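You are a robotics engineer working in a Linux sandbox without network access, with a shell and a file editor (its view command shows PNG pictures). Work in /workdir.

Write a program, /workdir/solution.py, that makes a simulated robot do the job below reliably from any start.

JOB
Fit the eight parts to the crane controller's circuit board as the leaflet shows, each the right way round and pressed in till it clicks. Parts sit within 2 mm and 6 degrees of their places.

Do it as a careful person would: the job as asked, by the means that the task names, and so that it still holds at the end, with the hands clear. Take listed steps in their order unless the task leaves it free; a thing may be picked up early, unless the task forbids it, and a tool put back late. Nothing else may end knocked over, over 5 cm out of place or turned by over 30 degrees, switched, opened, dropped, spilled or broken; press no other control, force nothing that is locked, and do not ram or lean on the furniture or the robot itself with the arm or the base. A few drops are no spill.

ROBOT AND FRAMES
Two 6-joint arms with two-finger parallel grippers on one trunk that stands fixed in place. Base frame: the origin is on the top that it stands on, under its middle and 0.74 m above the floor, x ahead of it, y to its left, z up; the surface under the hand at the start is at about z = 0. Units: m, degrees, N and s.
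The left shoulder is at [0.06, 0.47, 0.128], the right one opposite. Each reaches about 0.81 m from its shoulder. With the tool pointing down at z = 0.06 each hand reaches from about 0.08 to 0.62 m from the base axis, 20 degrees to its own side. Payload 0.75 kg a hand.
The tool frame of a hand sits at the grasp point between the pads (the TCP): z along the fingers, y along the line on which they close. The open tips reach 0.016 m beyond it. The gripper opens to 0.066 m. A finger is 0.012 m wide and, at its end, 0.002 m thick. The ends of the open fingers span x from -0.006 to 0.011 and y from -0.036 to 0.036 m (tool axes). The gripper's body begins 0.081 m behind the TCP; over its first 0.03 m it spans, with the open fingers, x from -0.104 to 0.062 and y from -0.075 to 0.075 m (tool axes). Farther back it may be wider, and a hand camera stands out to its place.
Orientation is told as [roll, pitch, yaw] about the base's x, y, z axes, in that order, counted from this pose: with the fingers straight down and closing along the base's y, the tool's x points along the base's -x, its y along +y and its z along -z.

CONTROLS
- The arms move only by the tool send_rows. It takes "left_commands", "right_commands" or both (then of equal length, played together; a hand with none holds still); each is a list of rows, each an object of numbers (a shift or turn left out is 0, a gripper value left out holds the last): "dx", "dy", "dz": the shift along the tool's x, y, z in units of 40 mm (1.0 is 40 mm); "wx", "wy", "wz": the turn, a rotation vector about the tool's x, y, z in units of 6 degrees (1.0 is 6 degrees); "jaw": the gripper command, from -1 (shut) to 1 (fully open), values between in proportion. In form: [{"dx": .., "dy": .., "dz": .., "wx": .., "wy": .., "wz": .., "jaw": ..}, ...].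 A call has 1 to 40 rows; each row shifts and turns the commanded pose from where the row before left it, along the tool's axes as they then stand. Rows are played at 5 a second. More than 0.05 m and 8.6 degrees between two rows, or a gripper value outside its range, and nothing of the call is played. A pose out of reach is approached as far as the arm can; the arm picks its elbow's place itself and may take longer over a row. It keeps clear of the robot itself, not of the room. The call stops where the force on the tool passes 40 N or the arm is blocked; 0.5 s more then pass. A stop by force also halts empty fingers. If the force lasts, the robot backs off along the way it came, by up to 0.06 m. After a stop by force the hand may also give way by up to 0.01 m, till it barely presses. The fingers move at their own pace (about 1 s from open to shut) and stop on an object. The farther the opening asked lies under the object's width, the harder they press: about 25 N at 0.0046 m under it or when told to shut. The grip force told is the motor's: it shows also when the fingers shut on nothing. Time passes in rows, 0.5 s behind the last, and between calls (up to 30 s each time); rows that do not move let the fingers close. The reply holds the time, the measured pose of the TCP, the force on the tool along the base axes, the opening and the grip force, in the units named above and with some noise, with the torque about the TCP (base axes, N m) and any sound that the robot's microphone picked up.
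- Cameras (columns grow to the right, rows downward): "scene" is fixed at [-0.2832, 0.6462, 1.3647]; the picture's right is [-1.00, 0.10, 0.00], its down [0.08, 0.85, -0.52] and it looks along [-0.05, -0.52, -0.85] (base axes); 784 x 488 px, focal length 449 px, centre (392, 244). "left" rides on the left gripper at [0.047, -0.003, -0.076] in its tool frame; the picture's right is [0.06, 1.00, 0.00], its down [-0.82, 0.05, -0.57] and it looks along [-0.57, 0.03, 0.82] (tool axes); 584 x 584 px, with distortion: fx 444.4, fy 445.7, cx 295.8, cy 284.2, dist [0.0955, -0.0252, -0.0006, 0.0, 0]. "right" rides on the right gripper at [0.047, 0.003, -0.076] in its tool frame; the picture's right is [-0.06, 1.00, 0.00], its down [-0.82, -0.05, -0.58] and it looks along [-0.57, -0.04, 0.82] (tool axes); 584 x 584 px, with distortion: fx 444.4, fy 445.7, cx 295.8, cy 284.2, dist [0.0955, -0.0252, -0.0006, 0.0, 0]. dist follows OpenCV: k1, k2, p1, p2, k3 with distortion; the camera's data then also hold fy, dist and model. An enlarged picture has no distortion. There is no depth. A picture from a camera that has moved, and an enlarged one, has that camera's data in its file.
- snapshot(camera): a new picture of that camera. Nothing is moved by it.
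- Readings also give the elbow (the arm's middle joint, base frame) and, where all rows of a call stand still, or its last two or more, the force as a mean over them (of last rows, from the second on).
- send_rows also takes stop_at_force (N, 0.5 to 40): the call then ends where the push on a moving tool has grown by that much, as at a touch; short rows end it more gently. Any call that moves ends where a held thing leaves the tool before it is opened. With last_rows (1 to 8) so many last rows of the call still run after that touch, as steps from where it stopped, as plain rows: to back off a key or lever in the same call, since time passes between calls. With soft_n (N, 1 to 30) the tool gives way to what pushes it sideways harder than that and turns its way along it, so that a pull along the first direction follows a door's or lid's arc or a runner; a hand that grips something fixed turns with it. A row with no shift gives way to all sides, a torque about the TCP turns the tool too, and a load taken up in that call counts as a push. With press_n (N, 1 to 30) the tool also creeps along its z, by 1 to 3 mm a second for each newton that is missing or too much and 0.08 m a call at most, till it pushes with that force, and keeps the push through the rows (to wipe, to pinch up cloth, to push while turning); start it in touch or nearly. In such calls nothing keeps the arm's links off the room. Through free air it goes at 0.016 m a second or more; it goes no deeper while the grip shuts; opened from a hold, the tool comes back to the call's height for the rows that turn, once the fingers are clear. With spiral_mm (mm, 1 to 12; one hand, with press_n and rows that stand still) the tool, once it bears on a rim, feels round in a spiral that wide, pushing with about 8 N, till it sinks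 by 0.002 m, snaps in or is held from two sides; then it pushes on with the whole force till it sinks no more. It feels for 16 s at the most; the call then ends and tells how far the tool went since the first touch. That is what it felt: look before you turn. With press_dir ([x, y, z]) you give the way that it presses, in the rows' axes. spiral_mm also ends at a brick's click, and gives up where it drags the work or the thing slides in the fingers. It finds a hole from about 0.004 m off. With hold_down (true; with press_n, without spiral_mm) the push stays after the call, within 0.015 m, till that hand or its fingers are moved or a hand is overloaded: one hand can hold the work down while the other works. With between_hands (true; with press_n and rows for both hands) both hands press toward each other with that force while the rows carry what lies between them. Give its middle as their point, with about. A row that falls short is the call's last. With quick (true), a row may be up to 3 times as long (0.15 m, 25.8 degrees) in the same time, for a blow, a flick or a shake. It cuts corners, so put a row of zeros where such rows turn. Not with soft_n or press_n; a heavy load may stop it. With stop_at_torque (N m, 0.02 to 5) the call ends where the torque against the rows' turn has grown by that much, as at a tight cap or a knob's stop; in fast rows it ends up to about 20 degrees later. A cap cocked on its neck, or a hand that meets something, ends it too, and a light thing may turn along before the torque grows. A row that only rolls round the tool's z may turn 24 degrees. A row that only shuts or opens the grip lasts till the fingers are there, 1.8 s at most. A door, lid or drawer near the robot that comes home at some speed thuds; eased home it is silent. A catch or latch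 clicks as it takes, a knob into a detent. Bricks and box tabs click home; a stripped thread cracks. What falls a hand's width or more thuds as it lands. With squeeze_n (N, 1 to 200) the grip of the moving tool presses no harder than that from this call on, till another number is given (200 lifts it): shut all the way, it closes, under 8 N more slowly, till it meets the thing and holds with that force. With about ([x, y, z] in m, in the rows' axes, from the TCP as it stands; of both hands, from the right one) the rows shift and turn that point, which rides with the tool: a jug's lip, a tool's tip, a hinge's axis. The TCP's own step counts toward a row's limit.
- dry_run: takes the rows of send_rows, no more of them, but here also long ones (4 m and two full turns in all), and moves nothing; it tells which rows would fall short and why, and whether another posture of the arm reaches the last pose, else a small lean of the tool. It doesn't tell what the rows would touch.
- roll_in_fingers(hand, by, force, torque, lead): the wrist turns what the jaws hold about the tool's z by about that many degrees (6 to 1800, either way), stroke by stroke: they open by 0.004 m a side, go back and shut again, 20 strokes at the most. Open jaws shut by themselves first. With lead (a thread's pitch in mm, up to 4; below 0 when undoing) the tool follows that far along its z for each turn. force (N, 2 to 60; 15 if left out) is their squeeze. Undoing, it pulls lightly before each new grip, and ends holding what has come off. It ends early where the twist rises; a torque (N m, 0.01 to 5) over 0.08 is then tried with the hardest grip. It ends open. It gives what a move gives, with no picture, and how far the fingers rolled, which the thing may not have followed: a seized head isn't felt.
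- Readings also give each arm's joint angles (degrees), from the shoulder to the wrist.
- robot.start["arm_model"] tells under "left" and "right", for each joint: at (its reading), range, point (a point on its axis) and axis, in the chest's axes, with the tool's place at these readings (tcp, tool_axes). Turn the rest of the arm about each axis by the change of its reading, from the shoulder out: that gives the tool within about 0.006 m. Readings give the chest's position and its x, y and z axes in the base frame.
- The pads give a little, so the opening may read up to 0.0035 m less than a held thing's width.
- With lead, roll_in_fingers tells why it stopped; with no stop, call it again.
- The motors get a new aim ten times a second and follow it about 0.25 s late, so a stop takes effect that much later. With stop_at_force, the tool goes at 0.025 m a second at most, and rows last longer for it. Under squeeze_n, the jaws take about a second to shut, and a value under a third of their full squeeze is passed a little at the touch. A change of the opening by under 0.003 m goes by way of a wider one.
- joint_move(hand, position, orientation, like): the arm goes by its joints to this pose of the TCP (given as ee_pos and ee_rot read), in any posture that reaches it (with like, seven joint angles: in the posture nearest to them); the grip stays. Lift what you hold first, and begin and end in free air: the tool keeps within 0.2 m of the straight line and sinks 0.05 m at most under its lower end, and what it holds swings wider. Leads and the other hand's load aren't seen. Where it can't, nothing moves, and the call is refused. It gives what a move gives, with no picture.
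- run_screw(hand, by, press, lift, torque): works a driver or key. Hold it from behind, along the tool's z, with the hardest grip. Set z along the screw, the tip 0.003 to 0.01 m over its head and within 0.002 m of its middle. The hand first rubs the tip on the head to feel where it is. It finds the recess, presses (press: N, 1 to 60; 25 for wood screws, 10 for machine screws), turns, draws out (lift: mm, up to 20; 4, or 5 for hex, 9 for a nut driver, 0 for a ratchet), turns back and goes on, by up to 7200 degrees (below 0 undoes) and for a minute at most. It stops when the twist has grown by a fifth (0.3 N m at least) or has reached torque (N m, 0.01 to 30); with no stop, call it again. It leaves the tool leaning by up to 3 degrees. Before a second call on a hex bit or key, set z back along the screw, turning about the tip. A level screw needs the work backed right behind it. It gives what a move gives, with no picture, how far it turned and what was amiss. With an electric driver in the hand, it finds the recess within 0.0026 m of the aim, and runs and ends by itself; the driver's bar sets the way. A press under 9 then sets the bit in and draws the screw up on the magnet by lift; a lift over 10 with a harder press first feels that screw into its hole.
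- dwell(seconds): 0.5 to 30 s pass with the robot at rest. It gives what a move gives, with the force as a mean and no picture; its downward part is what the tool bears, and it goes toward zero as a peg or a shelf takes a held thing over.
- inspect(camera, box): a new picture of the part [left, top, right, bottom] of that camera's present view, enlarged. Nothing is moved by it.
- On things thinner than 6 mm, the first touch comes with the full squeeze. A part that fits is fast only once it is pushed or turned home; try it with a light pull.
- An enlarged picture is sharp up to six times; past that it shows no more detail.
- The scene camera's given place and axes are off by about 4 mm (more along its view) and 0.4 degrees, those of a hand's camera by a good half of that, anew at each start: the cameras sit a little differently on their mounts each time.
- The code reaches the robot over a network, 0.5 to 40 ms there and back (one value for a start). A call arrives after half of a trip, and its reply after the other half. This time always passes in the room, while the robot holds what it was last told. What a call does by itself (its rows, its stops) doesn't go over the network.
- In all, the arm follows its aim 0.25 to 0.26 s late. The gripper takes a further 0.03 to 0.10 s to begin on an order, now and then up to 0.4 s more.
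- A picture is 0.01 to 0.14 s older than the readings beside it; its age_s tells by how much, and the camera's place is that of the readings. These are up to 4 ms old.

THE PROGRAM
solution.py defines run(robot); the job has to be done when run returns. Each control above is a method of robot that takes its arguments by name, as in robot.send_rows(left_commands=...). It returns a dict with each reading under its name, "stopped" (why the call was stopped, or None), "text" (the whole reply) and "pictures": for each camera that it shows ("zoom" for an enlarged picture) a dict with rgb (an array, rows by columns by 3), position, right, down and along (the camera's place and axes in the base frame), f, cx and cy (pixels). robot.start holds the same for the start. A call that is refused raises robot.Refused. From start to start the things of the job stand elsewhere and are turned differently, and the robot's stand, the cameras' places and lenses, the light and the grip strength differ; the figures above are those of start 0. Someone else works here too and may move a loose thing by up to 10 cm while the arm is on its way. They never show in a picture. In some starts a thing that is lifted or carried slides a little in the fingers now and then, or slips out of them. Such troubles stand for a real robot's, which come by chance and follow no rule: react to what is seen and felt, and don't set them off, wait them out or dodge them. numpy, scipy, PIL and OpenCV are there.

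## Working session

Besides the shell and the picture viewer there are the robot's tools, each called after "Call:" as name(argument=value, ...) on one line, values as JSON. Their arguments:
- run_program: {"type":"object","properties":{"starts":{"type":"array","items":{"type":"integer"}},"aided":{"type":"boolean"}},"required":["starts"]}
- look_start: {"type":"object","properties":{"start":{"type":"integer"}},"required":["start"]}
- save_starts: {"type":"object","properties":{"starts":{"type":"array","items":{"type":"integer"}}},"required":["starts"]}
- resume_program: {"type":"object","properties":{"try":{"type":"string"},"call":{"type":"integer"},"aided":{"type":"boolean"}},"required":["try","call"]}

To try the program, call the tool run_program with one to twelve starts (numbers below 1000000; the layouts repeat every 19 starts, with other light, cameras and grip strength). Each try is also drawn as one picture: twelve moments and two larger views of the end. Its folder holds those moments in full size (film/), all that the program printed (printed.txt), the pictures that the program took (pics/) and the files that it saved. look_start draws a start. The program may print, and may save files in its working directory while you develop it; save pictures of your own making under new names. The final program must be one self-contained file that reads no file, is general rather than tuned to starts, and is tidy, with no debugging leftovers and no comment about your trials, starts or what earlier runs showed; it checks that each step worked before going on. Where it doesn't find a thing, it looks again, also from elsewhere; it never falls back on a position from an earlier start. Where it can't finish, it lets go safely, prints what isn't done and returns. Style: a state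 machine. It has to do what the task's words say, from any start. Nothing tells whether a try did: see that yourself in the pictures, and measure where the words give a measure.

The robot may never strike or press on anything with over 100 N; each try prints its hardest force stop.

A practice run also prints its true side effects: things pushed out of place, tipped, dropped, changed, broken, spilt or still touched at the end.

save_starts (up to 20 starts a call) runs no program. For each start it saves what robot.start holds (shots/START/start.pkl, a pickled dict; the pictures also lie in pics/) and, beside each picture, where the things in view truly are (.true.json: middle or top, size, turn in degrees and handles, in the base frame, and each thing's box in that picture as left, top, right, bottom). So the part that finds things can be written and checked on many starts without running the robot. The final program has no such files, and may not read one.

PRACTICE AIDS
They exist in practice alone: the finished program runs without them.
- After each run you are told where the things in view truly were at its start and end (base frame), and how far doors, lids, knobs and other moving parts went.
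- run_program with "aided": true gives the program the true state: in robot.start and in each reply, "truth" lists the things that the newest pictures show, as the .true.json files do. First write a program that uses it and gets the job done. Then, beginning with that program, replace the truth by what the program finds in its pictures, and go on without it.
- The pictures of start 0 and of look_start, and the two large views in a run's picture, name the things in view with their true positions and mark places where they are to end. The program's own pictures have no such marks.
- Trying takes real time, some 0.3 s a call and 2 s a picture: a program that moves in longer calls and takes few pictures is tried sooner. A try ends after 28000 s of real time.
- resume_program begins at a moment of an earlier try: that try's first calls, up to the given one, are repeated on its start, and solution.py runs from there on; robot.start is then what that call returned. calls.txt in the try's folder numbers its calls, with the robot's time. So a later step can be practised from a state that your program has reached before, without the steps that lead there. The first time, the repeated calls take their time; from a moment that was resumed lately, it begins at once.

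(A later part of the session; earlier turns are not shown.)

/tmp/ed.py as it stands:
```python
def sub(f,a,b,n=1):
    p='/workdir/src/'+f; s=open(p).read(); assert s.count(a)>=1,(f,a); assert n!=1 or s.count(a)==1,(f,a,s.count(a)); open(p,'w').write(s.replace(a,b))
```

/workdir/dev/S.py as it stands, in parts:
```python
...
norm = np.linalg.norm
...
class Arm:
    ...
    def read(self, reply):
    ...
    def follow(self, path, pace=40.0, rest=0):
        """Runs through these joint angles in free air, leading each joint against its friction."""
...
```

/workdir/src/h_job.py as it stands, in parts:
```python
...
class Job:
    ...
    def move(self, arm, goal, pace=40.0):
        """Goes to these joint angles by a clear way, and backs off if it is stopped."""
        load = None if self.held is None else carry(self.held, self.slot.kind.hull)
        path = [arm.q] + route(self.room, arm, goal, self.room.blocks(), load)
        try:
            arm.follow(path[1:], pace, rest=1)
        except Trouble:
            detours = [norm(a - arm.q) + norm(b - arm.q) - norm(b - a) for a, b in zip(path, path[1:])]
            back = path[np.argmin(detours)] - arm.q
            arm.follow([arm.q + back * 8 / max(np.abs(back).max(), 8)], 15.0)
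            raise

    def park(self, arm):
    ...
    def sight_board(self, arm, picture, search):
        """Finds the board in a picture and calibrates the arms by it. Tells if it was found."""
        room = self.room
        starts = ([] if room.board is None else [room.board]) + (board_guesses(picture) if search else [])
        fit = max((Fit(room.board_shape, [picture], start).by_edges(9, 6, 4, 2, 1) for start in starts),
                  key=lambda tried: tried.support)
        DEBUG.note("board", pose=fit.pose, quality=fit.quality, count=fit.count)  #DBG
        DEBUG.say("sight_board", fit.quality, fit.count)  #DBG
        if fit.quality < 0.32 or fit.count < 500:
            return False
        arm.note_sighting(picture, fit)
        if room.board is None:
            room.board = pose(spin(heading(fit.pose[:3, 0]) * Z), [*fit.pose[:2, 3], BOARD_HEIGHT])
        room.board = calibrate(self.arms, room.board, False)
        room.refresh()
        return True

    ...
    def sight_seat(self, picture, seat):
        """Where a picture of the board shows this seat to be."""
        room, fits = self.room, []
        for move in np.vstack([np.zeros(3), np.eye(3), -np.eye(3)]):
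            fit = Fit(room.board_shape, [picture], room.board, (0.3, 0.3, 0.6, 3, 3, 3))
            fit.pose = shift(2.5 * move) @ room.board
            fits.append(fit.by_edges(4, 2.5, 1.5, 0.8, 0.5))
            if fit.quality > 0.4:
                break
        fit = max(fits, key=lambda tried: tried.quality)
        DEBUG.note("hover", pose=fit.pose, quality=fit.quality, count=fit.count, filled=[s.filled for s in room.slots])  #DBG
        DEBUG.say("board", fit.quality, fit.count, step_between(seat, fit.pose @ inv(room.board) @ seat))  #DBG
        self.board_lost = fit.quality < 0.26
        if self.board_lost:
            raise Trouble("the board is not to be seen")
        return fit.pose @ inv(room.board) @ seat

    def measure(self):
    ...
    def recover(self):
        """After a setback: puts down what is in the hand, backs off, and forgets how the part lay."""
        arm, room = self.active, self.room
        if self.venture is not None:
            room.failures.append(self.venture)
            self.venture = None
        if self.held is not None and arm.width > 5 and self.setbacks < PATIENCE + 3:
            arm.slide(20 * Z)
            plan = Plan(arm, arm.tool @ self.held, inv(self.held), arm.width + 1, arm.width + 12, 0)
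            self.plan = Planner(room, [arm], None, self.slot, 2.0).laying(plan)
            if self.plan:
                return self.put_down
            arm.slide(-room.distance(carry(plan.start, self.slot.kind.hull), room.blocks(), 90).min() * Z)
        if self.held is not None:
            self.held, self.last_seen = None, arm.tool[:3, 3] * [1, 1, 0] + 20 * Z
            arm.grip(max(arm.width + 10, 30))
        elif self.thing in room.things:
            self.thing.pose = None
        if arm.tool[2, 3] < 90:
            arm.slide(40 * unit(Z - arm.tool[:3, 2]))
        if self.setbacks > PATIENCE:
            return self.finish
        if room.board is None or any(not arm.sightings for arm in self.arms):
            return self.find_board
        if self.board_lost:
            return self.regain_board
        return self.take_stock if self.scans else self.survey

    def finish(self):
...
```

```bash
cd /workdir; cat src/a_geom.py src/b_model.py
```

```text
"""Fits the eight parts to the crane controller's circuit board.

Lengths are in mm, angles in degrees, and poses are 4 x 4 matrices in the base frame unless
their name says otherwise. The hand cameras find the board and the parts by laying solid
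models over their pictures; the same sightings calibrate the arms. The state machine is Job.
"""
import copy
import itertools

import cv2
import numpy as np
from scipy.fft import irfft2, rfft2
from scipy.optimize import least_squares
from scipy.spatial import ConvexHull
from scipy.spatial.transform import Rotation

# ---------------------------------------------------------------- geometry

X, Y, Z = np.eye(3)
DOWN = np.diag([-1.0, 1.0, -1.0])


def pose(rot=np.eye(3), pos=(0, 0, 0)):
    rot, pos = np.asarray(rot, float), np.asarray(pos, float)
    out = np.zeros(np.broadcast_shapes(rot.shape[:-2], pos.shape[:-1]) + (4, 4))
    out[..., :3, :3], out[..., :3, 3], out[..., 3, 3] = rot, pos, 1
    return out


def shift(pos):
    return pose(pos=pos)


inv = np.linalg.inv
norm = np.linalg.norm


def unit(v):
    return v / np.maximum(norm(v, axis=-1, keepdims=True), 1e-12)


def carry(m, points):
    """The points, given in the frame m, in the frame that m is given in."""
    return points @ m[:3, :3].T + m[:3, 3]


def carry_each(poses, points):
    return points @ np.swapaxes(poses[..., :3, :3], -1, -2) + poses[..., None, :3, 3]


def spin(vector):
    """Rotation matrices from rotation vectors."""
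    vector = np.asarray(vector, float)
    flat = Rotation.from_rotvec(vector.reshape(-1, 3), degrees=True).as_matrix()
    return flat.reshape(vector.shape + (3,))


def spin_of(rot):
    flat = Rotation.from_matrix(rot.reshape(-1, 3, 3)).as_rotvec(degrees=True)
    return flat.reshape(rot.shape[:-1])


def angle(a, b):
    return np.degrees(np.arccos(np.clip((unit(a) * unit(b)).sum(-1), -1, 1)))


def align(a, b):
    """The least rotation that takes the direction a to b."""
    axis = np.cross(a, b)
    if norm(axis) < 1e-9:
        axis = np.cross(a, [0.3, 0.5, 0.8])
    return spin(unit(axis) * angle(a, b))


def wrap(degrees):
    return (degrees + 180) % 360 - 180


def heading(v):
    return np.degrees(np.arctan2(v[..., 1], v[..., 0]))


def nudge(m, step, centre=(0, 0, 0)):
    """The pose m turned by step[:3] about its point `centre` and shifted by step[3:]."""
    pivot, rot = carry(m, np.asarray(centre, float)), spin(step[:3])
    return pose(rot, pivot + step[3:] - rot @ pivot) @ m


def step_between(a, b, centre=(0, 0, 0)):
    """The step by which nudge takes the pose a to b."""
    centre = np.asarray(centre, float)
    return np.r_[spin_of(b[:3, :3] @ a[:3, :3].T), carry(b, centre) - carry(a, centre)]


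def between(a, b, count):
    """Poses along the straight line from a (left out) to b."""
    step = step_between(a, b)
    return np.array([nudge(a, step * k / count) for k in range(1, count + 1)])


def ring(count):
    a = np.arange(count) * 2 * np.pi / count
    return np.c_[np.cos(a), np.sin(a)]


def box(x, y, length, width, low, high, material, chamfer=0):
    """A solid is the hull of some corners, with a material. The chamfer is at the foot."""
    layers = [(high, 0)] + ([(low + chamfer, 0), (low, chamfer)] if chamfer else [(low, 0)])
    return np.array([(x + a * (length / 2 - cut), y + b * (width / 2 - cut), z)
                     for z, cut in layers for a in (-1, 1) for b in (-1, 1)]), material


def cylinder(x, y, diameter, low, high, material, sides=12, chamfer=0):
    """The chamfer is at the top."""
    layers = [(low, 0)] + ([(high - chamfer, 0), (high, chamfer)] if chamfer else [(high, 0)])
    return np.vstack([np.c_[ring(sides) * (diameter / 2 - cut) + [x, y], np.full(sides, z)]
                      for z, cut in layers]), material


def planes_of(corners):
    planes = ConvexHull(corners).equations
    return planes[np.unique(planes.round(5), axis=0, return_index=True)[1]]


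class Shape:
    """Convex solids, with points spread along their edges."""

    def __init__(self, solids, spacing):
        self.solids = solids
        self.planes = [planes_of(corners) for corners, _ in solids]
        self.material = np.array([material for _, material in solids] + ["ground"])
        self.corners = np.vstack([corners for corners, _ in solids])
        self.centre = (self.corners.min(0) + self.corners.max(0)) / 2
        self.radius = norm(self.corners - self.centre, axis=1).max()
        points, along = [], []
        for corners, _ in solids:
            hull = ConvexHull(corners)
            for i, neighbours in enumerate(hull.neighbors):
                for j in neighbours[neighbours > i]:
                    if hull.equations[i, :3] @ hull.equations[j, :3] < 0.9999:
                        a, b = corners[np.intersect1d(hull.simplices[i], hull.simplices[j])]
                        count = max(1, round(norm(b - a) / spacing))
                        points += [a + (b - a) * (k + 0.5) / count for k in range(count)]
                        along += [b - a] * count
        self.points, self.along = np.array(points), unit(np.array(along))

    def cast(self, eye, rays):
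        """Depth, solid (-1 for none) and face normal of what each ray meets first."""
        depth, solid = np.full(len(rays), np.inf), np.full(len(rays), -1)
        normal = np.zeros((len(rays), 3))
        for k, planes in enumerate(self.planes):
            slope = planes[:, :3] @ rays.T
            slope[slope == 0] = 1e-12
            reach = -(planes[:, :3] @ eye + planes[:, 3])[:, None] / slope
            entries = np.where(slope < 0, reach, -np.inf)
            entry, leave = entries.max(0), np.where(slope > 0, reach, np.inf).min(0)
            hit = np.flatnonzero((entry < leave) & (entry < depth) & (entry > 0))
            depth[hit], solid[hit] = entry[hit], k
            normal[hit] = planes[entries[:, hit].argmax(0), :3]
        return depth, solid, normal


# ---------------------------------------------------------------- the kit

# The board's frame lies on the middle of its top, x along it toward the power socket.
# A part's frame lies under its middle, with the board's axes once it is fitted.
BOARD_HEIGHT = 24.6
WOOD_HEIGHT = 14.0
SOCKET_HEIGHT = 6.75


def headers(row, long, short, height=11.0):
    return [box(0, row, long, 5, 0, height, "black", 1.2),
            box(0, -row, short, 5, 0, height, "black", 1.2)]


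def socket(x, y, length, width, wall=1.6):
    return ([box(x, y + s * (width - wall) / 2, length, wall, 0, SOCKET_HEIGHT, "black")
             for s in (-1, 1)] +
            [box(x + s * (length - wall) / 2, y, wall, width - 2 * wall, 0, SOCKET_HEIGHT, "black")
             for s in (-1, 1)])


def header_sockets(x, y, row, long, short):
    return socket(x, y + row, long + 4.2, 9.2) + socket(x, y - row, short + 4.2, 9.2)


def power_socket(y):
    walls = [(65.35, 67.2, -12.15, 12.15), (67.2, 76.85, 10.3, 12.15), (67.2, 76.85, -12.15, -10.3),
             (76.85, 79.1, 2.8, 12.15), (76.85, 79.1, -12.15, -2.8), (79.1, 81, -12.15, 12.15)]
    return [box((a + b) / 2, y + (c + d) / 2, b - a, d - c, 0, SOCKET_HEIGHT, "green")
            for a, b, c, d in walls]


BOARD_SOLIDS = (
    [box(0, 0, 180, 110, -1.6, 0, "board"), box(0, 0, 194.2, 122.3, -10.6, -8.5, "metal")]
    + header_sockets(-55, -26, 10.5, 40, 26) + header_sockets(-55, 28, 10.5, 26, 16)
    + header_sockets(0, 28, 8.5, 20, 10) + header_sockets(0, -26, 8.5, 20, 10)
    + header_sockets(38, 28, 7, 14, 8) + power_socket(28) + socket(72, -26, 16.3, 19.3, 1.7)
    + [box(38, -26, 13.7, 13.7, 0, 6.9, "metal"), cylinder(38, -26, 6, 6.9, 17.6, "shaft", 12, 1.5)]
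    + [cylinder(a * 85.2, b * 50.1, 5.3, 0, 1.3, "metal", 10) for a in (-1, 1) for b in (-1, 1)]
    + [box(-78 + 9 * k, -3, 3.4, 1.8, 0, 0.2, "black") for k in range(18)])


class Kind(Shape):
    """A kind of part.

    colour: the material that it is told by. weight: its centre of gravity.
    twins: by how many turns about its z it looks and fits the same (0 for all).
    holds: for turning it over, (closing axis, width, x or y across, z) of places to pinch.
    grips: for fitting it, (closing axis, width, height of the fingertips).
    """

    def __init__(self, name, solids, colour, weight, holds, grips, twins=1):
        super().__init__(solids, 1.0)
        self.name, self.colour, self.weight = name, colour, np.array(weight, float)
        self.holds, self.grips, self.twins = holds, grips, twins
        self.materials = sorted(set(self.material[:-1]))
        self.marked = [m for m in self.materials if m not in ("metal", "white")]
        self.hull = self.corners[ConvexHull(self.corners).vertices]
        self.faces, self.top = planes_of(self.hull), self.corners[:, 2].max()
        self.outlines = None

    def come_to_rest(self, rot):
        """The rotation that the part, let go on the table, rolls into."""
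        gaps = -(self.faces[:, :3] @ self.weight + self.faces[:, 3])
        for _ in range(8):
            under = self.faces[(self.faces[:, :3] @ -rot[2] / gaps).argmax(), :3]
            if under @ -rot[2] > 1 - 1e-9:
                break
            rot = align(rot @ under, -Z) @ rot
        return rot

    def apart(self, a, b):
        """The angle between two rotations of the part, as far as it shows."""
        d = a.T @ b
        if self.twins == 0:
            return angle(d[2], Z)
        trace = max(np.trace(d), 2 * d[2, 2] - np.trace(d)) if self.twins == 2 else np.trace(d)
        return np.degrees(np.arccos(np.clip((trace - 1) / 2, -1, 1)))


SCREWS = (-7.7, -2.57, 2.57, 7.7)
PROCESSOR = Kind(
    "processor module",
    headers(10.5, 40, 26) + [
        box(0, 0, 51.7, 25.8, 11, 12.6, "blue"), box(6.1, 0, 19.7, 15.8, 12.6, 15.8, "metal"),
        box(-11, 0, 5.8, 5.8, 12.6, 13.4, "black"), box(-22.5, 0, 7, 8, 12.6, 15.5, "metal")],
    "blue", (0, 0.5, 9.5),
    holds=[(1, 26, u, 7.5) for u in (-7, 0, 7)] + [(0, 52, u, 11.8) for u in (-5, 0, 5)],
    grips=[(1, 26, 9.2)])
DISPLAY = Kind(
    "display module",
    headers(10.5, 26, 16) + [
        box(0, 0, 33.7, 25.8, 11, 12.6, "slate"), box(0, 0, 31, 16, 12.6, 20, "white"),
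        box(0, 0, 29.8, 13.8, 20, 20.15, "black")],
    "black", (0, 0.3, 12.5),
    holds=[(1, 26, 0, 8), (0, 34, 0, 11.8)],
    grips=[(1, 26, 9.2), (0, 31, 15.0)])
DRIVER = Kind(
    "motor driver",
    headers(8.5, 20, 10) + [box(0, 0, 21.8, 21.8, 11, 12.6, "red"), box(0, 0, 13.9, 13.9, 12.6, 15.4, "metal")]
    + [box(3.2 * k, 0, 1.2, 14, 15.4, 24, "metal") for k in range(-2, 3)],
    "red", (0, 0.5, 13),
    holds=[(1, 22, 0, 9.5), (0, 22, 0, 11.8)],
    grips=[(1, 22, 9.2), (0, 14, 16.0)])
RELAY = Kind(
    "relay",
    headers(7.1, 14, 8, 8.3) + [box(0, 0, 16.6, 20.6, 8.3, 26.9, "orange")],
    "orange", (0, 0, 16.5),
    holds=[(1, 21, 0, 17), (0, 17, 0, 17)],
    grips=[(1, 21, 14.5), (0, 17, 14.5)])
PLUG = Kind(
    "terminal plug",
    [box(0, 0, 8.8, 19.8, 0, 8.2, "green", 1), box(5.6, 0, 2.4, 5, 0.9, 8.2, "green"),
     box(0, 0, 15.7, 21.6, 8.2, 21.8, "green")]
    + [cylinder(-2, y, 3.6, 21.8, 22.5, "metal", 8) for y in SCREWS]
    + [box(7.95, y, 0.2, 3.3, 12.1, 16.4, "black") for y in SCREWS],
    "green", (0, 0, 12.5),
    holds=[(1, 22, 0, 14), (0, 16, 0, 14)],
    grips=[(1, 22, 12.0), (0, 16, 12.0)])
FUSE = Kind(
    "cartridge fuse",
    [box(0, 0, 11.7, 14.7, 0.1, 20.3, "rose", 1), box(0, 0, 12.8, 15.7, 20.3, 22, "white"),
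     box(0, 0, 2, 10, 22, 22.3, "metal")],
    "rose", (0, 0, 11.3),
    holds=[(1, 15, 0, 11), (0, 12, 0, 11)],
    grips=[(1, 15, 12.0), (0, 12, 12.0)], twins=2)
KNOB = Kind(
    "speed knob",
    [cylinder(0, 0, 19.9, 0, 14.6, "yellow", 24), cylinder(0, 0, 14.8, 14.6, 15, "black", 16),
     cylinder(0, 0, 6.4, -0.05, 0, "hole")],
    "yellow", (0, 0, 7.6),
    holds=[(1, 20, 0, 7.5)],
    grips=[(1, 20, 5.0)], twins=0)
KINDS = (PROCESSOR, DISPLAY, DRIVER, RELAY, PLUG, FUSE, KNOB)


def look_alikes(kind):
    """The kinds that can't be told from this one by their colour alone, itself included."""
    return next((family for family in ((DRIVER, FUSE), (RELAY, KNOB)) if kind in family), (kind,))


class Slot:
    """A place on the board. `mouth` is how far above its seat the part begins to enter."""

    def __init__(self, kind, x, y, z=0.4, mouth=SOCKET_HEIGHT - 0.4):
        self.kind, self.seat, self.mouth = kind, shift([x, y, z]), mouth
        self.clicked = self.filled = False

    def takes(self, off):
        """Whether a part that is this far off its seat has gone in, if not yet home."""
        return norm(off[:2]) < 10 and norm(off[3:5]) < 3 and off[5] < self.mouth - 2.2

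    def seats(self, off):
        """Whether a part that is this far off its seat is home. Its top shows best if it leans."""
        aside = norm((off[3:] + spin(off[:3]) @ (self.kind.top * Z))[:2])
        return aside < 1.4 and off[5] < 1.9 and np.radians(norm(off[:2])) * self.kind.radius < 2


def leaflet_steps():
    return [Slot(PROCESSOR, -55, -26), Slot(DISPLAY, -55, 28), Slot(DRIVER, 0, 28),
            Slot(DRIVER, 0, -26), Slot(RELAY, 38, 28), Slot(PLUG, 72, 28), Slot(FUSE, 72, -26),
            Slot(KNOB, 38, -26, 8.6, 9.0)]


# ---------------------------------------------------------------- the gripper

TIP = np.array([3.3, 0.0, 16.0])
# Sections through a finger: z, least and greatest x, inner and outer y beyond half the opening.
FINGER = np.array([[16, -1.6, 8.3, -0.1, 1.6], [-14, -12.6, 14.4, 2.95, 14.1],
                   [-38, -26, 24, 4, 26], [-70, -28, 28, 4, 45]])


def finger_section(k, width, side):
    z, left, right, inner, outer = FINGER[k]
    return np.array([(x, side * (width / 2 + y), z)
                     for x, y in ((left, inner), (right, inner), (right, outer), (left, outer))])


def finger_solids(width):
    return [np.vstack([finger_section(k, width, side), finger_section(k + 1, width, side)])
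            for side in (-1, 1) for k in range(len(FINGER) - 1)]
```

```bash
cd /workdir; cat src/c_vision.py src/e_parts.py
```

```text
# ---------------------------------------------------------------- seeing

# Hue, its tolerance, and the ranges of saturation and brightness.
TINTS = {
    "blue": (224, 14, 0.35, 0.95, 0.12, 1), "red": (3, 7, 0.42, 1, 0.15, 1),
    "orange": (28, 4, 0.66, 1, 0.25, 1), "green": (124, 14, 0.35, 0.85, 0.12, 1),
    "rose": (356, 12, 0.33, 0.55, 0.2, 0.8), "yellow": (41, 6, 0.66, 1, 0.25, 1),
    "hole": (36, 10, 0.66, 1, 0.1, 0.7), "black": (0, 180, 0, 0.35, 0, 0.24),
    "slate": (0, 180, 0, 0.35, 0, 0.4), "metal": (40, 180, 0, 0.35, 0.3, 1),
    "white": (40, 180, 0, 0.35, 0.3, 1),
    "board": (138, 20, 0.3, 1, 0.15, 0.9), "cloth": (180, 14, 0.3, 1, 0.1, 0.9)}


def to_hsv(image):
    hsv = cv2.cvtColor(image / 255, cv2.COLOR_RGB2HSV)
    hsv[..., 1] *= 1.04 * hsv[..., 2] / (hsv[..., 2] + 0.04)
    return hsv


def strangeness(hsv, tint):
    """0 where the colours are of this tint, rising ever more slowly as they differ from it."""
    hue, sat, val = hsv[..., 0], hsv[..., 1], hsv[..., 2]

    def beyond(x, low, high):
        return np.maximum(np.maximum(low - x, x - high), 0)

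    off_hue = np.radians(np.maximum(np.abs(wrap(hue - tint[0])) - tint[1], 0)) * sat
    return np.log1p((off_hue ** 2 + beyond(sat, *tint[2:4]) ** 2) * (val / (val + 0.1) / 0.07) ** 2
                    + (beyond(np.sqrt(val), tint[4] ** 0.5, tint[5] ** 0.5) / 0.045) ** 2)


def sample(image, uv, border=cv2.BORDER_REPLICATE):
    uv = uv.astype(np.float32)
    return cv2.remap(image, uv[..., 0], uv[..., 1], cv2.INTER_LINEAR, borderMode=border)


class Picture:
    """A picture without distortion. `free` marks where nothing known hides the view."""

    def __init__(self, data, camera, gains=1.0):
        self.camera, self.f, self.middle = camera, data["f"], np.array([data["cx"], data["cy"]])
        self.image = (data["rgb"] * gains).astype(np.float32)
        self.free = np.full(self.image.shape[:2], 255, np.uint8)
        if "dist" in data:
            ideal = np.array([[self.f, 0, data["cx"]], [0, self.f, data["cy"]], [0, 0, 1]])
            lens = ideal.copy()
            lens[1, 1] = data["fy"]
            self.image, self.free = (cv2.undistort(a, lens, np.array(data["dist"], float), None, ideal)
                                     for a in (self.image, self.free))
        self.free = cv2.erode((self.free == 255).astype(np.uint8), np.ones((7, 7)), borderValue=0)
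        self.maps = {}

    def blurred(self, sigma):
        sigma = round(sigma * 4) / 4
        if sigma not in self.maps:
            self.maps[sigma] = cv2.GaussianBlur(self.image, (0, 0), sigma)
        return self.maps[sigma]

    def unlike(self, material):
        """For each pixel, how strange its colour would be on this material."""
        if material not in self.maps:
            self.maps[material] = strangeness(to_hsv(self.blurred(1.0)), TINTS[material])
        return self.maps[material]

    def project(self, local):
        return local[..., :2] / np.maximum(local[..., 2:], 1) * self.f + self.middle

    def pixel(self, points):
        return self.project(carry(inv(self.camera), points))

    def rays(self, uv):
        """Rays through these pixels in the base frame, one unit deep."""
        local = np.concatenate([(uv - self.middle) / self.f, np.ones(uv.shape[:-1] + (1,))], -1)
        return local @ self.camera[:3, :3].T

    def at_height(self, uv, height):
        rays, eye = self.rays(uv), self.camera[:3, 3]
        return eye + rays * (height - eye[2]) / np.minimum(rays[..., 2:], -1e-3)

    def scale(self, point):
        """Pixels to the mm at this point."""
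        return self.f / max(carry(inv(self.camera), point)[2], 20)

    def shows(self, uv):
        flat = uv.reshape(-1, 1, 2)
        if not len(flat):
            return np.zeros(uv.shape[:-1], bool)
        size = np.array(self.free.shape[::-1]) - 1
        index = np.clip(np.round(flat[:, 0]), 0, size).astype(int)
        return self.free[index[:, 1], index[:, 0]].reshape(uv.shape[:-1]) > 0

    def without(self, solids, margin=1.0):
        """The same picture with these solids, widened by `margin`, marked as hidden."""
        other = copy.copy(self)
        other.free = self.free.copy()
        for corners in solids:
            local = carry(inv(self.camera), corners)
            if local[:, 2].max() > 20:
                local[:, 2] = np.maximum(local[:, 2], 8)
                outline = cv2.convexHull(np.clip(self.project(local), -3e4, 3e4).astype(np.int32))
                cv2.fillConvexPoly(other.free, outline, 0)
                cv2.polylines(other.free, [outline], True, 0, int(2 * margin * self.f / local[:, 2].max()) + 3)
        return other


def white_balance(pictures):
    """The gains for red, green and blue that make the table in these pictures a middle grey."""
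    colours = np.vstack([picture.blurred(1.5)[picture.free > 0][::7] for picture in pictures])
    _, sat, val = to_hsv(colours[None])[0].T
    grey = colours[(sat < 0.14) & (val > 0.3) & (val < 0.95)]
    if len(grey) < 500:
        return np.ones(3)
    return np.median(grey[:, 1:2] / grey, 0) * [1, 1, 0.97] * 150 / np.median(grey[:, 1])


class Edges:
    """The points on a shape's edges that a picture shows, and the materials on their two sides."""

    def __init__(self, shape, picture, m, aside=1.5):
        points = carry(m, shape.points)
        depth, uv = carry(inv(picture.camera), points)[:, 2], picture.pixel(points)
        tangent = picture.pixel(points + 0.1 * shape.along @ m[:3, :3].T) - uv
        keep = np.flatnonzero((depth > 15) & picture.shows(uv)
                              & (norm(tangent, axis=1) * depth / picture.f > 0.02))
        eye = carry(inv(m), picture.camera[:3, 3])

        def cast(pixels):
            return shape.cast(eye, picture.rays(pixels) @ m[:3, :3])

        keep = keep[cast(uv[keep])[0] > depth[keep] - 0.15]
        across = unit(tangent[keep, ::-1] * [1, -1])
        (_, a, normal_a), (_, b, normal_b) = (cast(uv[keep] + s * aside * across) for s in (-1, 1))
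        a, b = shape.material[a], shape.material[b]
        clear = (a != b) | ((a != "ground") & ((normal_a * normal_b).sum(1) < 0.6))
        self.points, self.uv = shape.points[keep[clear]], uv[keep[clear]]
        self.across, self.sides = across[clear], (a[clear], b[clear])


def steepest(picture, uv, across, reach, blur, sides=None):
    """How far along `across` the nearest clear step in colour lies, and how clear it is (0 to 1).

    With `sides`, a step counts only as far as it leads from the one material to the other.
    """
    pitch = max(0.5, blur / 2)
    offsets = np.arange(-int(reach / pitch) - 4, int(reach / pitch) + 5) * pitch
    spots = uv[:, None] + across[:, None] * offsets[:, None]
    profile = sample(picture.blurred(blur), spots)
    slope = norm(profile[:, 4:-2] - profile[:, 2:-4], axis=2) / (2 * pitch)
    slope *= np.sqrt(130 / (profile[:, 3:-3].mean(2) + 20))
    inner, offsets = slope[:, 1:-1], offsets[4:-4]
    clear = np.clip(inner * blur / 6, 0, 1) * ((inner >= slope[:, :-2]) & (inner > slope[:, 2:]))
    if sides is not None:
        strange, step = np.zeros((2,) + inner.shape)
        for material in TINTS.keys() & set(np.concatenate(sides)):
            unlike = sample(picture.unlike(material), spots)
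            a, b = (1.0 * (side == material)[:, None] for side in sides)
            strange += a * unlike[:, :-8] + b * unlike[:, 8:]
            step += (a - b) * (unlike[:, 8:] - unlike[:, :-8])
        clear *= np.exp(-strange / 5) * (0.5 + 0.5 * np.tanh(step + 0.3))
    merit = clear * inner ** 0.25 * np.exp(-0.7 * (offsets / reach) ** 2)
    best, rows = merit.argmax(1), np.arange(len(uv))
    a, b, c = (slope[rows, best + k] for k in range(3))
    fine = np.clip((a - c) / np.minimum(a - 2 * b + c, -1e-6) / 2, -0.5, 0.5)
    return offsets[best] + pitch * fine, clear[rows, best]


class Fit:
    """Moves a shape till its edges lie on those in some pictures.

    spread: how far the pose may be expected to differ from the first one, as turns and shifts
    about the given axes. The last picture counts as taken from exactly where its camera is
    held to be; the others may lie a little off.
    """

    def __init__(self, shape, pictures, start, spread=(30, 30, 30, 30, 30, 30), axes=np.eye(3)):
        self.shape, self.pictures, self.pose, self.expected = shape, pictures, start, start
        both = np.kron(np.eye(2), axes)
        self.prior = both @ np.diag(1 / np.square(spread, dtype=float)) @ both.T
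        self.offsets = np.zeros((len(pictures), 3))
        self.certainty, self.support, self.count = self.prior, 0.0, 0

    def seen_in(self, k):
        return shift(self.offsets[k]) @ self.pose

    def scale(self, k):
        return self.pictures[k].scale(carry(self.pose, self.shape.centre))

    def by_edges(self, *reaches):
        for reach in reaches:
            edges = [Edges(self.shape, p, self.seen_in(k)) for k, p in enumerate(self.pictures)]
            for _ in range(2):
                marks = []
                for k, (picture, e) in enumerate(zip(self.pictures, edges)):
                    if len(e.points):
                        pixels = max(2.0, reach * self.scale(k))
                        uv = picture.pixel(carry(self.seen_in(k), e.points))
                        off, weight = steepest(picture, uv, e.across, pixels, max(0.75, pixels / 5), e.sides)
                        marks.append((k, e.points, e.across, (uv * e.across).sum(1) + off, weight,
                                      pixels / 2.5))
                self.solve(marks)
        return self

    def solve(self, marks):
        count = len(self.pictures)
        looseness = np.repeat([0.8] * (count - 1) + [0.01], 3)
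        for _ in range(3):
            normal = np.diag(np.r_[np.zeros(6), 1 / looseness ** 2])
            normal[:6, :6] = self.prior
            pull = normal @ np.r_[step_between(self.pose, self.expected, self.shape.centre),
                                  -self.offsets.ravel()]
            self.support, self.count = 0.0, 0
            for k, points, across, goal, weight, tolerance in marks:
                picture, m = self.pictures[k], self.seen_in(k)
                points = carry(m, points)
                local = carry(inv(picture.camera), points)
                miss = goal - (picture.project(local) * across).sum(1)
                slope = (np.c_[across, -(across * local[:, :2]).sum(1) / local[:, 2]]
                         * (picture.f / local[:, 2:])) @ picture.camera[:3, :3].T
                jacobian = np.zeros((len(miss), len(pull)))
                jacobian[:, :3] = np.radians(np.cross(points - carry(m, self.shape.centre), slope))
                jacobian[:, 3:6] = jacobian[:, 6 + 3 * k:9 + 3 * k] = slope
                weight = weight / (1 + (miss / tolerance) ** 2) ** 2
                self.support, self.count = self.support + weight.sum(), self.count + len(miss)
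                weight = weight / (1 + (0.25 * self.scale(k)) ** 2 + tolerance ** 2)
                normal += jacobian.T @ (jacobian * weight[:, None])
                pull += jacobian.T @ (weight * miss)
            step = np.linalg.solve(normal, pull)
            self.pose = nudge(self.pose, step[:6], self.shape.centre)
            self.offsets += step[6:].reshape(-1, 3)
            self.certainty = normal[:6, :6]

    @property
    def quality(self):
        """The share of the edge points that found their edge."""
        return self.support / max(self.count, 20)


def finger_mount(picture, mount, width):
    """The camera's pose in the tool frame, corrected by where the picture shows the fingers."""
    points, along = [], []
    for side in (-1, 1):
        tip, root = finger_section(0, width, side), finger_section(1, width, side)
        for a, b, spots in ((tip[2], root[2], np.linspace(0.05, 0.6, 14)),
                            (tip[0], tip[1], np.linspace(0.15, 0.85, 10)),
                            (tip[0], root[0], np.linspace(0.05, 1, 18))):
            points += [a + (b - a) * k for k in spots]
            along += [unit(b - a)] * len(spots)
    points, along = np.array(points), np.array(along)
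    picture.image, picture.maps = np.sqrt(np.minimum(picture.image, 130)) * 16, {}

    def pixels(move, where):
        return picture.project(carry(inv(shift(move) @ mount), where))

    def refine(move, stages):
        for reach, blur in stages:
            uv = pixels(move, points)
            across = unit((pixels(move, points + 0.1 * along) - uv)[:, ::-1] * [1, -1])
            off, weight = steepest(picture, uv, across, reach, blur)
            found = least_squares(lambda x: (((pixels(x, points) - uv) * across).sum(1) - off) * weight,
                                  move, loss="cauchy", f_scale=reach / 4)
            move = found.x
        return (weight * (np.abs(found.fun) < 0.8)).mean(), move

    stages = ((22, 3), (14, 2), (8, 1.5), (4, 1), (2.5, 0.75))
    quality, move = max((refine(np.array([x, y, 0.0]), stages) for x in (-3, 0, 3) for y in (-2, 2)),
                        key=lambda tried: tried[0])
    return shift(move) @ mount, quality


def board_guesses(picture):
    """Rough poses of the board, from laying its plan over the green in the picture."""
    pitch = 2.0
    green = (np.exp(-picture.unlike("board")) - 0.4) * picture.free
    centre = picture.at_height(picture.middle, BOARD_HEIGHT)
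    steps = np.arange(-130, 131) * pitch
    grid = np.dstack(np.meshgrid(steps, steps) + (np.zeros((len(steps),) * 2),))
    plan = np.full((76, 110), -0.6, np.float32)
    for corners, material in BOARD_SOLIDS[:1] + BOARD_SOLIDS[2:]:
        outline = cv2.convexHull(np.round(corners[:, :2] / pitch + [54.5, 37.5]).astype(np.int32))
        cv2.fillConvexPoly(plan, outline, 1.0 if material in ("board", "green") else -1.0)
    found = []
    for yaw in range(-180, 180, 4):
        m = pose(spin(yaw * Z), centre)
        flat = sample(green.astype(np.float32), picture.pixel(carry(m, grid)), cv2.BORDER_CONSTANT)
        _, merit, _, (u, v) = cv2.minMaxLoc(cv2.matchTemplate(flat, plan, cv2.TM_CCORR))
        found.append((merit, yaw, m @ shift([(u + 54.5 - 130) * pitch, (v + 37.5 - 130) * pitch, 0])))
    found.sort(key=lambda guess: -guess[0])
    other = next(guess for guess in found if abs(wrap(guess[1] - found[0][1])) > 150)
    return [found[0][2], other[2]]


# ---------------------------------------------------------------- telling how a part lies

def traits(colours, signs, areas, seen=1.0):
    """Maps of half the size by which a picture and a drawing are compared.

    They hold the direction of the edges in `colours`, the way each of `signs` rises, and `areas`.
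    """
    def slopes(image):
        return [cv2.Sobel(image.astype(np.float32), -1, *order, scale=1 / 8) for order in ((1, 0), (0, 1))]

    x, y = slopes(colours)
    xx, xy, yy = (x * x).sum(2), (x * y).sum(2), (y * y).sum(2)
    maps = [m / (xx + yy + 0.002) for m in (xx - yy, 2 * xy)]
    for sign, area in zip(signs, areas):
        x, y = slopes(sign)
        maps += [m / np.sqrt(x * x + y * y + 0.06) for m in (x, y)] + [0.3 * area]
    return np.array([cv2.GaussianBlur((m * seen).astype(np.float32), (0, 0), 1.4)[::2, ::2] for m in maps])


def drawn_traits(kind, eye, rays):
    _, solid, normal = kind.cast(eye, rays.reshape(-1, 3))
    material = kind.material[solid].reshape(rays.shape[:2])
    masks = [material == m for m in kind.marked]
    colours = np.dstack([0.1 * normal.reshape(rays.shape), 0.1 * (material == "ground")] + masks)
    return traits(colours, masks, masks)


def seen_traits(kind, picture, uv):
    blurred = picture.blurred(max(0.75, 0.4 * norm(uv[0, 1] - uv[0, 0])))
    unlike = [sample(picture.unlike(m), uv) for m in kind.marked]
    return traits(np.sqrt(sample(blurred, uv) / 40), [-u for u in unlike],
                  [np.maximum(1 - u, -1.5) for u in unlike], picture.shows(uv))


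def square(count, pitch, depth):
    steps = (np.arange(count) - count / 2) * pitch
    return np.dstack(np.meshgrid(steps, steps) + (np.full((count, count), depth),))


class Drawings:
    """Drawings of a part, ready to be slid over a picture's traits of twice their size."""

    def __init__(self, maps):
        self.cells, self.size = maps.shape[-1], (2 * maps.shape[-1],) * 2
        self.spectra = np.empty((2 * self.cells, self.cells + 1) + maps.shape[:2], np.complex64)
        for k, drawing in enumerate(maps):
            self.spectra[:, :, k] = np.conj(rfft2(drawing.astype(np.float32), self.size)).transpose(1, 2, 0)
        self.weights = 0.4 * np.square(maps).sum((1, 2, 3), np.float32)[:, None, None]

    def merits(self, maps):
        """For each drawing, its merit at each shift; the middle one is no shift."""
        product = (self.spectra @ rfft2(maps).transpose(1, 2, 0)[..., None])[..., 0].transpose(2, 0, 1)
        return irfft2(product, self.size)[:, :self.cells + 1, :self.cells + 1] - self.weights


class Outlines:
    """How a kind of part looks from all round, and the ways it can lie."""

    FAR, CELLS = 160.0, 32

    def __init__(self, kind, count=360):
        k = np.arange(count) + 0.5
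        z, around = 1 - 2 * k / count, k * np.pi * (3 - 5 ** 0.5)
        self.sights = np.c_[np.sqrt(1 - z * z) * np.cos(around), np.sqrt(1 - z * z) * np.sin(around), z]
        self.rots = np.array([align(sight, Z) for sight in self.sights])
        self.cell = 2.2 * kind.radius / self.CELLS
        rays = square(2 * self.CELLS, self.cell / 2, self.FAR)
        self.maps = np.array([drawn_traits(kind, kind.centre - sight * self.FAR, rays @ rot)
                              for sight, rot in zip(self.sights, self.rots)], np.float16)
        self.rests = []
        for down in kind.faces[:, :3]:
            rot = align(down, -Z)
            rocked = spin(np.c_[ring(8), np.zeros(8)] * 3) @ rot
            heights = -((kind.hull - kind.weight) @ np.r_[rocked[:, 2], rot[2:]].T).min(0)
            if heights[:-1].min() > heights[-1] and all(
                    kind.apart(align(other[2], Z), align(-down, Z)) > 5 for other in self.rests):
                self.rests.append(rot)


def outlines_of(kind):
    kind.outlines = kind.outlines or Outlines(kind)
    return kind.outlines


class Matches:
    """How well each outline of a part, at each roll, suits one picture near a point, and where."""

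    def __init__(self, kind, drawings, picture, point):
        self.outlines = outlines = outlines_of(kind)
        self.eye, cells = picture.camera[:3, 3], outlines.CELLS
        far = norm(point - self.eye)
        self.frame = align(picture.camera[:3, 2], point - self.eye) @ picture.camera[:3, :3]
        self.frames = self.frame @ spin(np.outer(np.arange(0, 360, 10), Z))
        grid = square(4 * cells, outlines.cell / 2, far)
        moves = square(cells + 2, outlines.cell, far)[1:, 1:].reshape(-1, 3)
        merits, rays = [], []
        for frame in self.frames:
            found = drawings.merits(seen_traits(kind, picture, picture.pixel(self.eye + grid @ frame.T)))
            found = found.reshape(len(found), -1)
            merits.append(found.max(1))
            rays.append(unit(moves[found.argmax(1)] @ frame.T))
        self.merits, self.rays = np.array(merits), np.array(rays)

    def rotations(self):
        return (self.frames[:, None] @ self.outlines.rots).reshape(-1, 3, 3)

    def at(self, rots):
        """The merits of these rotations of the part, and the rays to where its centre would be."""
        local = self.frame.T @ rots
        sight = (local[:, 2] @ self.outlines.sights.T).argmax(1)
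        roll = local @ np.swapaxes(self.outlines.rots[sight], 1, 2)
        roll = np.degrees(np.arctan2(roll[:, 1, 0] - roll[:, 0, 1], roll[:, 0, 0] + roll[:, 1, 1]))
        roll = np.round(roll / 10).astype(int) % len(self.frames)
        return self.merits[roll, sight], self.rays[roll, sight]


def guesses(kind, matches, rots, near, count):
    """The poses, well apart, among these rotations that all the pictures favour."""
    merits, rays = zip(*(m.at(rots) for m in matches))
    across = np.eye(3) - np.array(rays)[..., None] * np.array(rays)[..., None, :]
    eyes = np.array([m.eye for m in matches])[:, None, :, None]
    centres = np.linalg.solve(across.sum(0) + 0.01 * np.eye(3), (across @ eyes).sum(0) + 0.01 * near[:, None])
    misses = norm((across @ (centres - eyes))[..., 0], axis=-1)
    merits = (np.array(merits) - 0.3 * np.max(merits) * (1 - np.exp(-(misses / 5) ** 2))).sum(0)
    found = []
    for k in np.argsort(-merits)[:1500]:
        if len(found) < count and all(kind.apart(rots[k], other[:3, :3]) > 24 for other in found):
            found.append(pose(rots[k], centres[k, :, 0] - rots[k] @ kind.centre))
    return found


def likeness(kind, picture, m):
    """How well a pose explains a picture: edges found and looked for (mm), and area of wrong colour."""
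    centre = carry(m, kind.centre)
    scale, pitch = picture.scale(centre), kind.radius / 26
    uv = square(56, pitch, 0)[..., :2] * scale + picture.pixel(centre)
    hit = kind.cast(carry(inv(m), picture.camera[:3, 3]), picture.rays(uv.reshape(-1, 2)) @ m[:3, :3])[1]
    material = np.where(picture.shows(uv), kind.material[hit].reshape(uv.shape[:2]), "ground")
    unlike = np.concatenate([sample(picture.unlike(name), uv)[material == name] for name in kind.materials])
    edges = Edges(kind, picture, m, 0.25 * scale)
    if not len(edges.points):
        return np.zeros(6)
    off, weight = steepest(picture, edges.uv, edges.across, max(2, 0.6 * scale), max(0.75, 0.12 * scale), edges.sides)
    found = weight * np.exp(-(off / max(0.8, 0.3 * scale)) ** 2)
    sure = (edges.sides[0] != edges.sides[1]) & np.isin(edges.sides, kind.marked).any(0)
    return np.array([found[sure].sum(), sure.sum(), found[~sure].sum(), (~sure).sum(),
                     np.minimum(unlike, 3).sum() * pitch ** 2, len(unlike) * pitch ** 2])


WEIGHTS = np.array([2.0, -0.5, 2.0, -0.3, -0.1, 0.1])


class Sighting:
    """The likeliest pose of a part, with its lead over the next and the share of its edges found."""

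    def __init__(self, kind, m, merit, lead, quality):
        self.kind, self.pose, self.merit, self.lead, self.quality = kind, m, merit, lead, quality


def recognise(kind, pictures, point, room):
    """Tells how the part lies that these pictures show near a point."""
    drawings = Drawings(outlines_of(kind).maps)
    matches = [Matches(kind, drawings, picture, point) for picture in pictures]
    lying = (spin(np.outer(np.arange(0, 360, 5), Z))[None]
             @ np.array(outlines_of(kind).rests)[:, None]).reshape(-1, 3, 3)
    tried = []

    def attempt(start, tilt):
        fit = Fit(kind, pictures, start, (tilt, tilt, 30, 8, 8, 8)).by_edges(3, 2, 1.2, 0.6)
        signs = np.mean([likeness(kind, picture, fit.seen_in(k)) for k, picture in enumerate(pictures)], 0)
        adrift = 8 * max(abs(room.hovering(kind, fit.pose)) - 5, 0)
        tried.append((signs @ WEIGHTS - adrift - 4 * (tilt > 1), fit.pose, signs[0] / max(signs[1], 30), tilt))
        DEBUG.on or DEBUG.tried.append((tried[-1], signs, adrift, start, fit))  #DBG

    for rots, count, tilt in ((lying, 5, 0.5), (matches[-1].rotations(), 6, 30)):
        for start in guesses(kind, matches, rots, point, count):
            attempt(start, tilt)
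    _, m, _, tilt = max(tried, key=lambda t: t[0])
    for _ in range(2 if kind.twins == 1 else 0):
        attempt(m @ pose(spin(180 * Z)), tilt)
        m = tried[-1][1]
    merit, m, quality, _ = max(tried, key=lambda t: t[0])
    rival = max([t[0] for t in tried if kind.apart(t[1][:3, :3], m[:3, :3]) > 25], default=0)
    return Sighting(kind, m, merit, merit - rival, quality)


def relocate(kind, picture, expected, spread, axes=np.eye(3)):
    """Finds a part that lies about as expected, give or take `spread` about these axes."""
    eye, centre, cells = picture.camera[:3, 3], carry(expected, kind.centre), 44
    far, cell = norm(centre - eye), 2.2 * kind.radius / cells
    frame = align(picture.camera[:3, 2], centre - eye) @ picture.camera[:3, :3]
    turns = [np.zeros(3)] + [way * axes[:, k] for k in range(3)
                             for turn in np.arange(8, 2 * spread[k], 8) for way in (-turn, turn)]
    poses = [nudge(expected, np.r_[turn, 0, 0, 0], kind.centre) for turn in turns]
    rays = square(2 * cells, cell / 2, far) @ frame.T
    drawings = Drawings(np.array([drawn_traits(kind, carry(inv(m), eye), rays @ m[:3, :3]) for m in poses]))
    merits = drawings.merits(seen_traits(kind, picture, picture.pixel(eye + square(4 * cells, cell / 2, far) @ frame.T)))
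    doubt = axes @ np.diag(np.square(spread[3:], dtype=float)) @ axes.T
    weights = inv(frame[:, :2].T @ doubt @ frame[:, :2] + np.eye(2))
    moves = square(cells + 2, cell, 0)[1:, 1:, :2]
    merits -= 0.02 * np.ptp(merits) * ((moves @ weights) * moves).sum(-1)
    tried = []
    for m, merit in zip(poses, merits):
        peaks = merit == cv2.dilate(merit, np.ones((5, 5)))
        tried += [(value, shift(doubt @ frame[:, :2] @ weights @ move) @ m)
                  for value, move in zip(merit[peaks], moves[peaks])]
    found = []
    for start in [expected] + [m for _, m in sorted(tried, key=lambda t: -t[0])[:3]]:
        fit = Fit(kind, [picture], expected, spread, axes)
        fit.pose = start
        fit.by_edges(2.2, 1.5, 1.0, 0.6, 0.5)
        signs, off = likeness(kind, picture, fit.pose), step_between(expected, fit.pose, kind.centre)
        found.append(Sighting(kind, fit.pose, signs @ WEIGHTS - 2 * off @ fit.prior @ off, 0, signs[0] / max(signs[1], 30)))
    return max(found, key=lambda sighting: sighting.merit)
```

```bash
cd /workdir; cat /tmp/ed.py; cp -r src /tmp/src_1930; python - <<'E'
exec(open('/tmp/ed.py').read())
sub('h_job.py','''        except Trouble:
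            detours = [norm(a - arm.q) + norm(b - arm.q) - norm(b - a) for a, b in zip(path, path[1:])]
            back = path[np.argmin(detours)] - arm.q
            arm.follow([arm.q + back * 8 / max(np.abs(back).max(), 8)], 15.0)
            raise
''','''        except Trouble:
            if "left the tool" not in str(arm.reply["stopped"]):
                detours = [norm(a - arm.q) + norm(b - arm.q) - norm(b - a) for a, b in zip(path, path[1:])]
                arm.follow([path[np.argmin(detours)]], 20.0)
            raise
''')
sub('h_job.py','''"""Goes to these joint angles by a clear way, and backs off if it is stopped."""''','''"""Goes to these joint angles by a clear way, and back to the last corner if it is held up."""''')
sub('h_job.py','''        room = self.room
        self.slot = next((slot for slot in room.slots if not slot.filled), None)
''','''        room = self.room
        if self.board_lost:
            return self.regain_board
        self.slot = next((slot for slot in room.slots if not slot.filled), None)
''')
sub('h_job.py','''        if self.board_lost:
            return self.regain_board
        return self.take_stock if self.scans else self.survey
''','''        return self.take_stock if self.scans else self.survey
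''')
E
python dev/build.py dev dev/x_drop2.py; rm -rf runs/02[3-6]*/pics runs/02[3-6]*/job*.pkl; cat dev/lg.sh; cat dev/inj.sh
```

```text
def sub(f,a,b,n=1):
    p='/workdir/src/'+f; s=open(p).read(); assert s.count(a)>=1,(f,a); assert n!=1 or s.count(a)==1,(f,a,s.count(a)); open(p,'w').write(s.replace(a,b))
#!/bin/bash
# lg.sh run [grep pattern]
grep -v -e '-- ' -e push -e sight_board /workdir/runs/$1*/log.txt | sed 's/array//g; s/np.float64//g; s/  */ /g' | grep -E "${2:-.}" | cut -c1-${3:-220}
#!/bin/bash
# inj.sh RUN : what followed each injected drop or trouble
for r in /workdir/runs/$1*; do echo "== $r"; grep -E "INJECTED|TROUBLE|seen|plan|checked" $r/log.txt | sed 's/array//g; s/np.float64//g; s/  */ /g' | awk '/INJECTED|TROUBLE/{on=1} on&&!/TROUBLE injected/{print} /checked/{on=0}' | grep -v checked | cut -c1-${2:-170}; done
```

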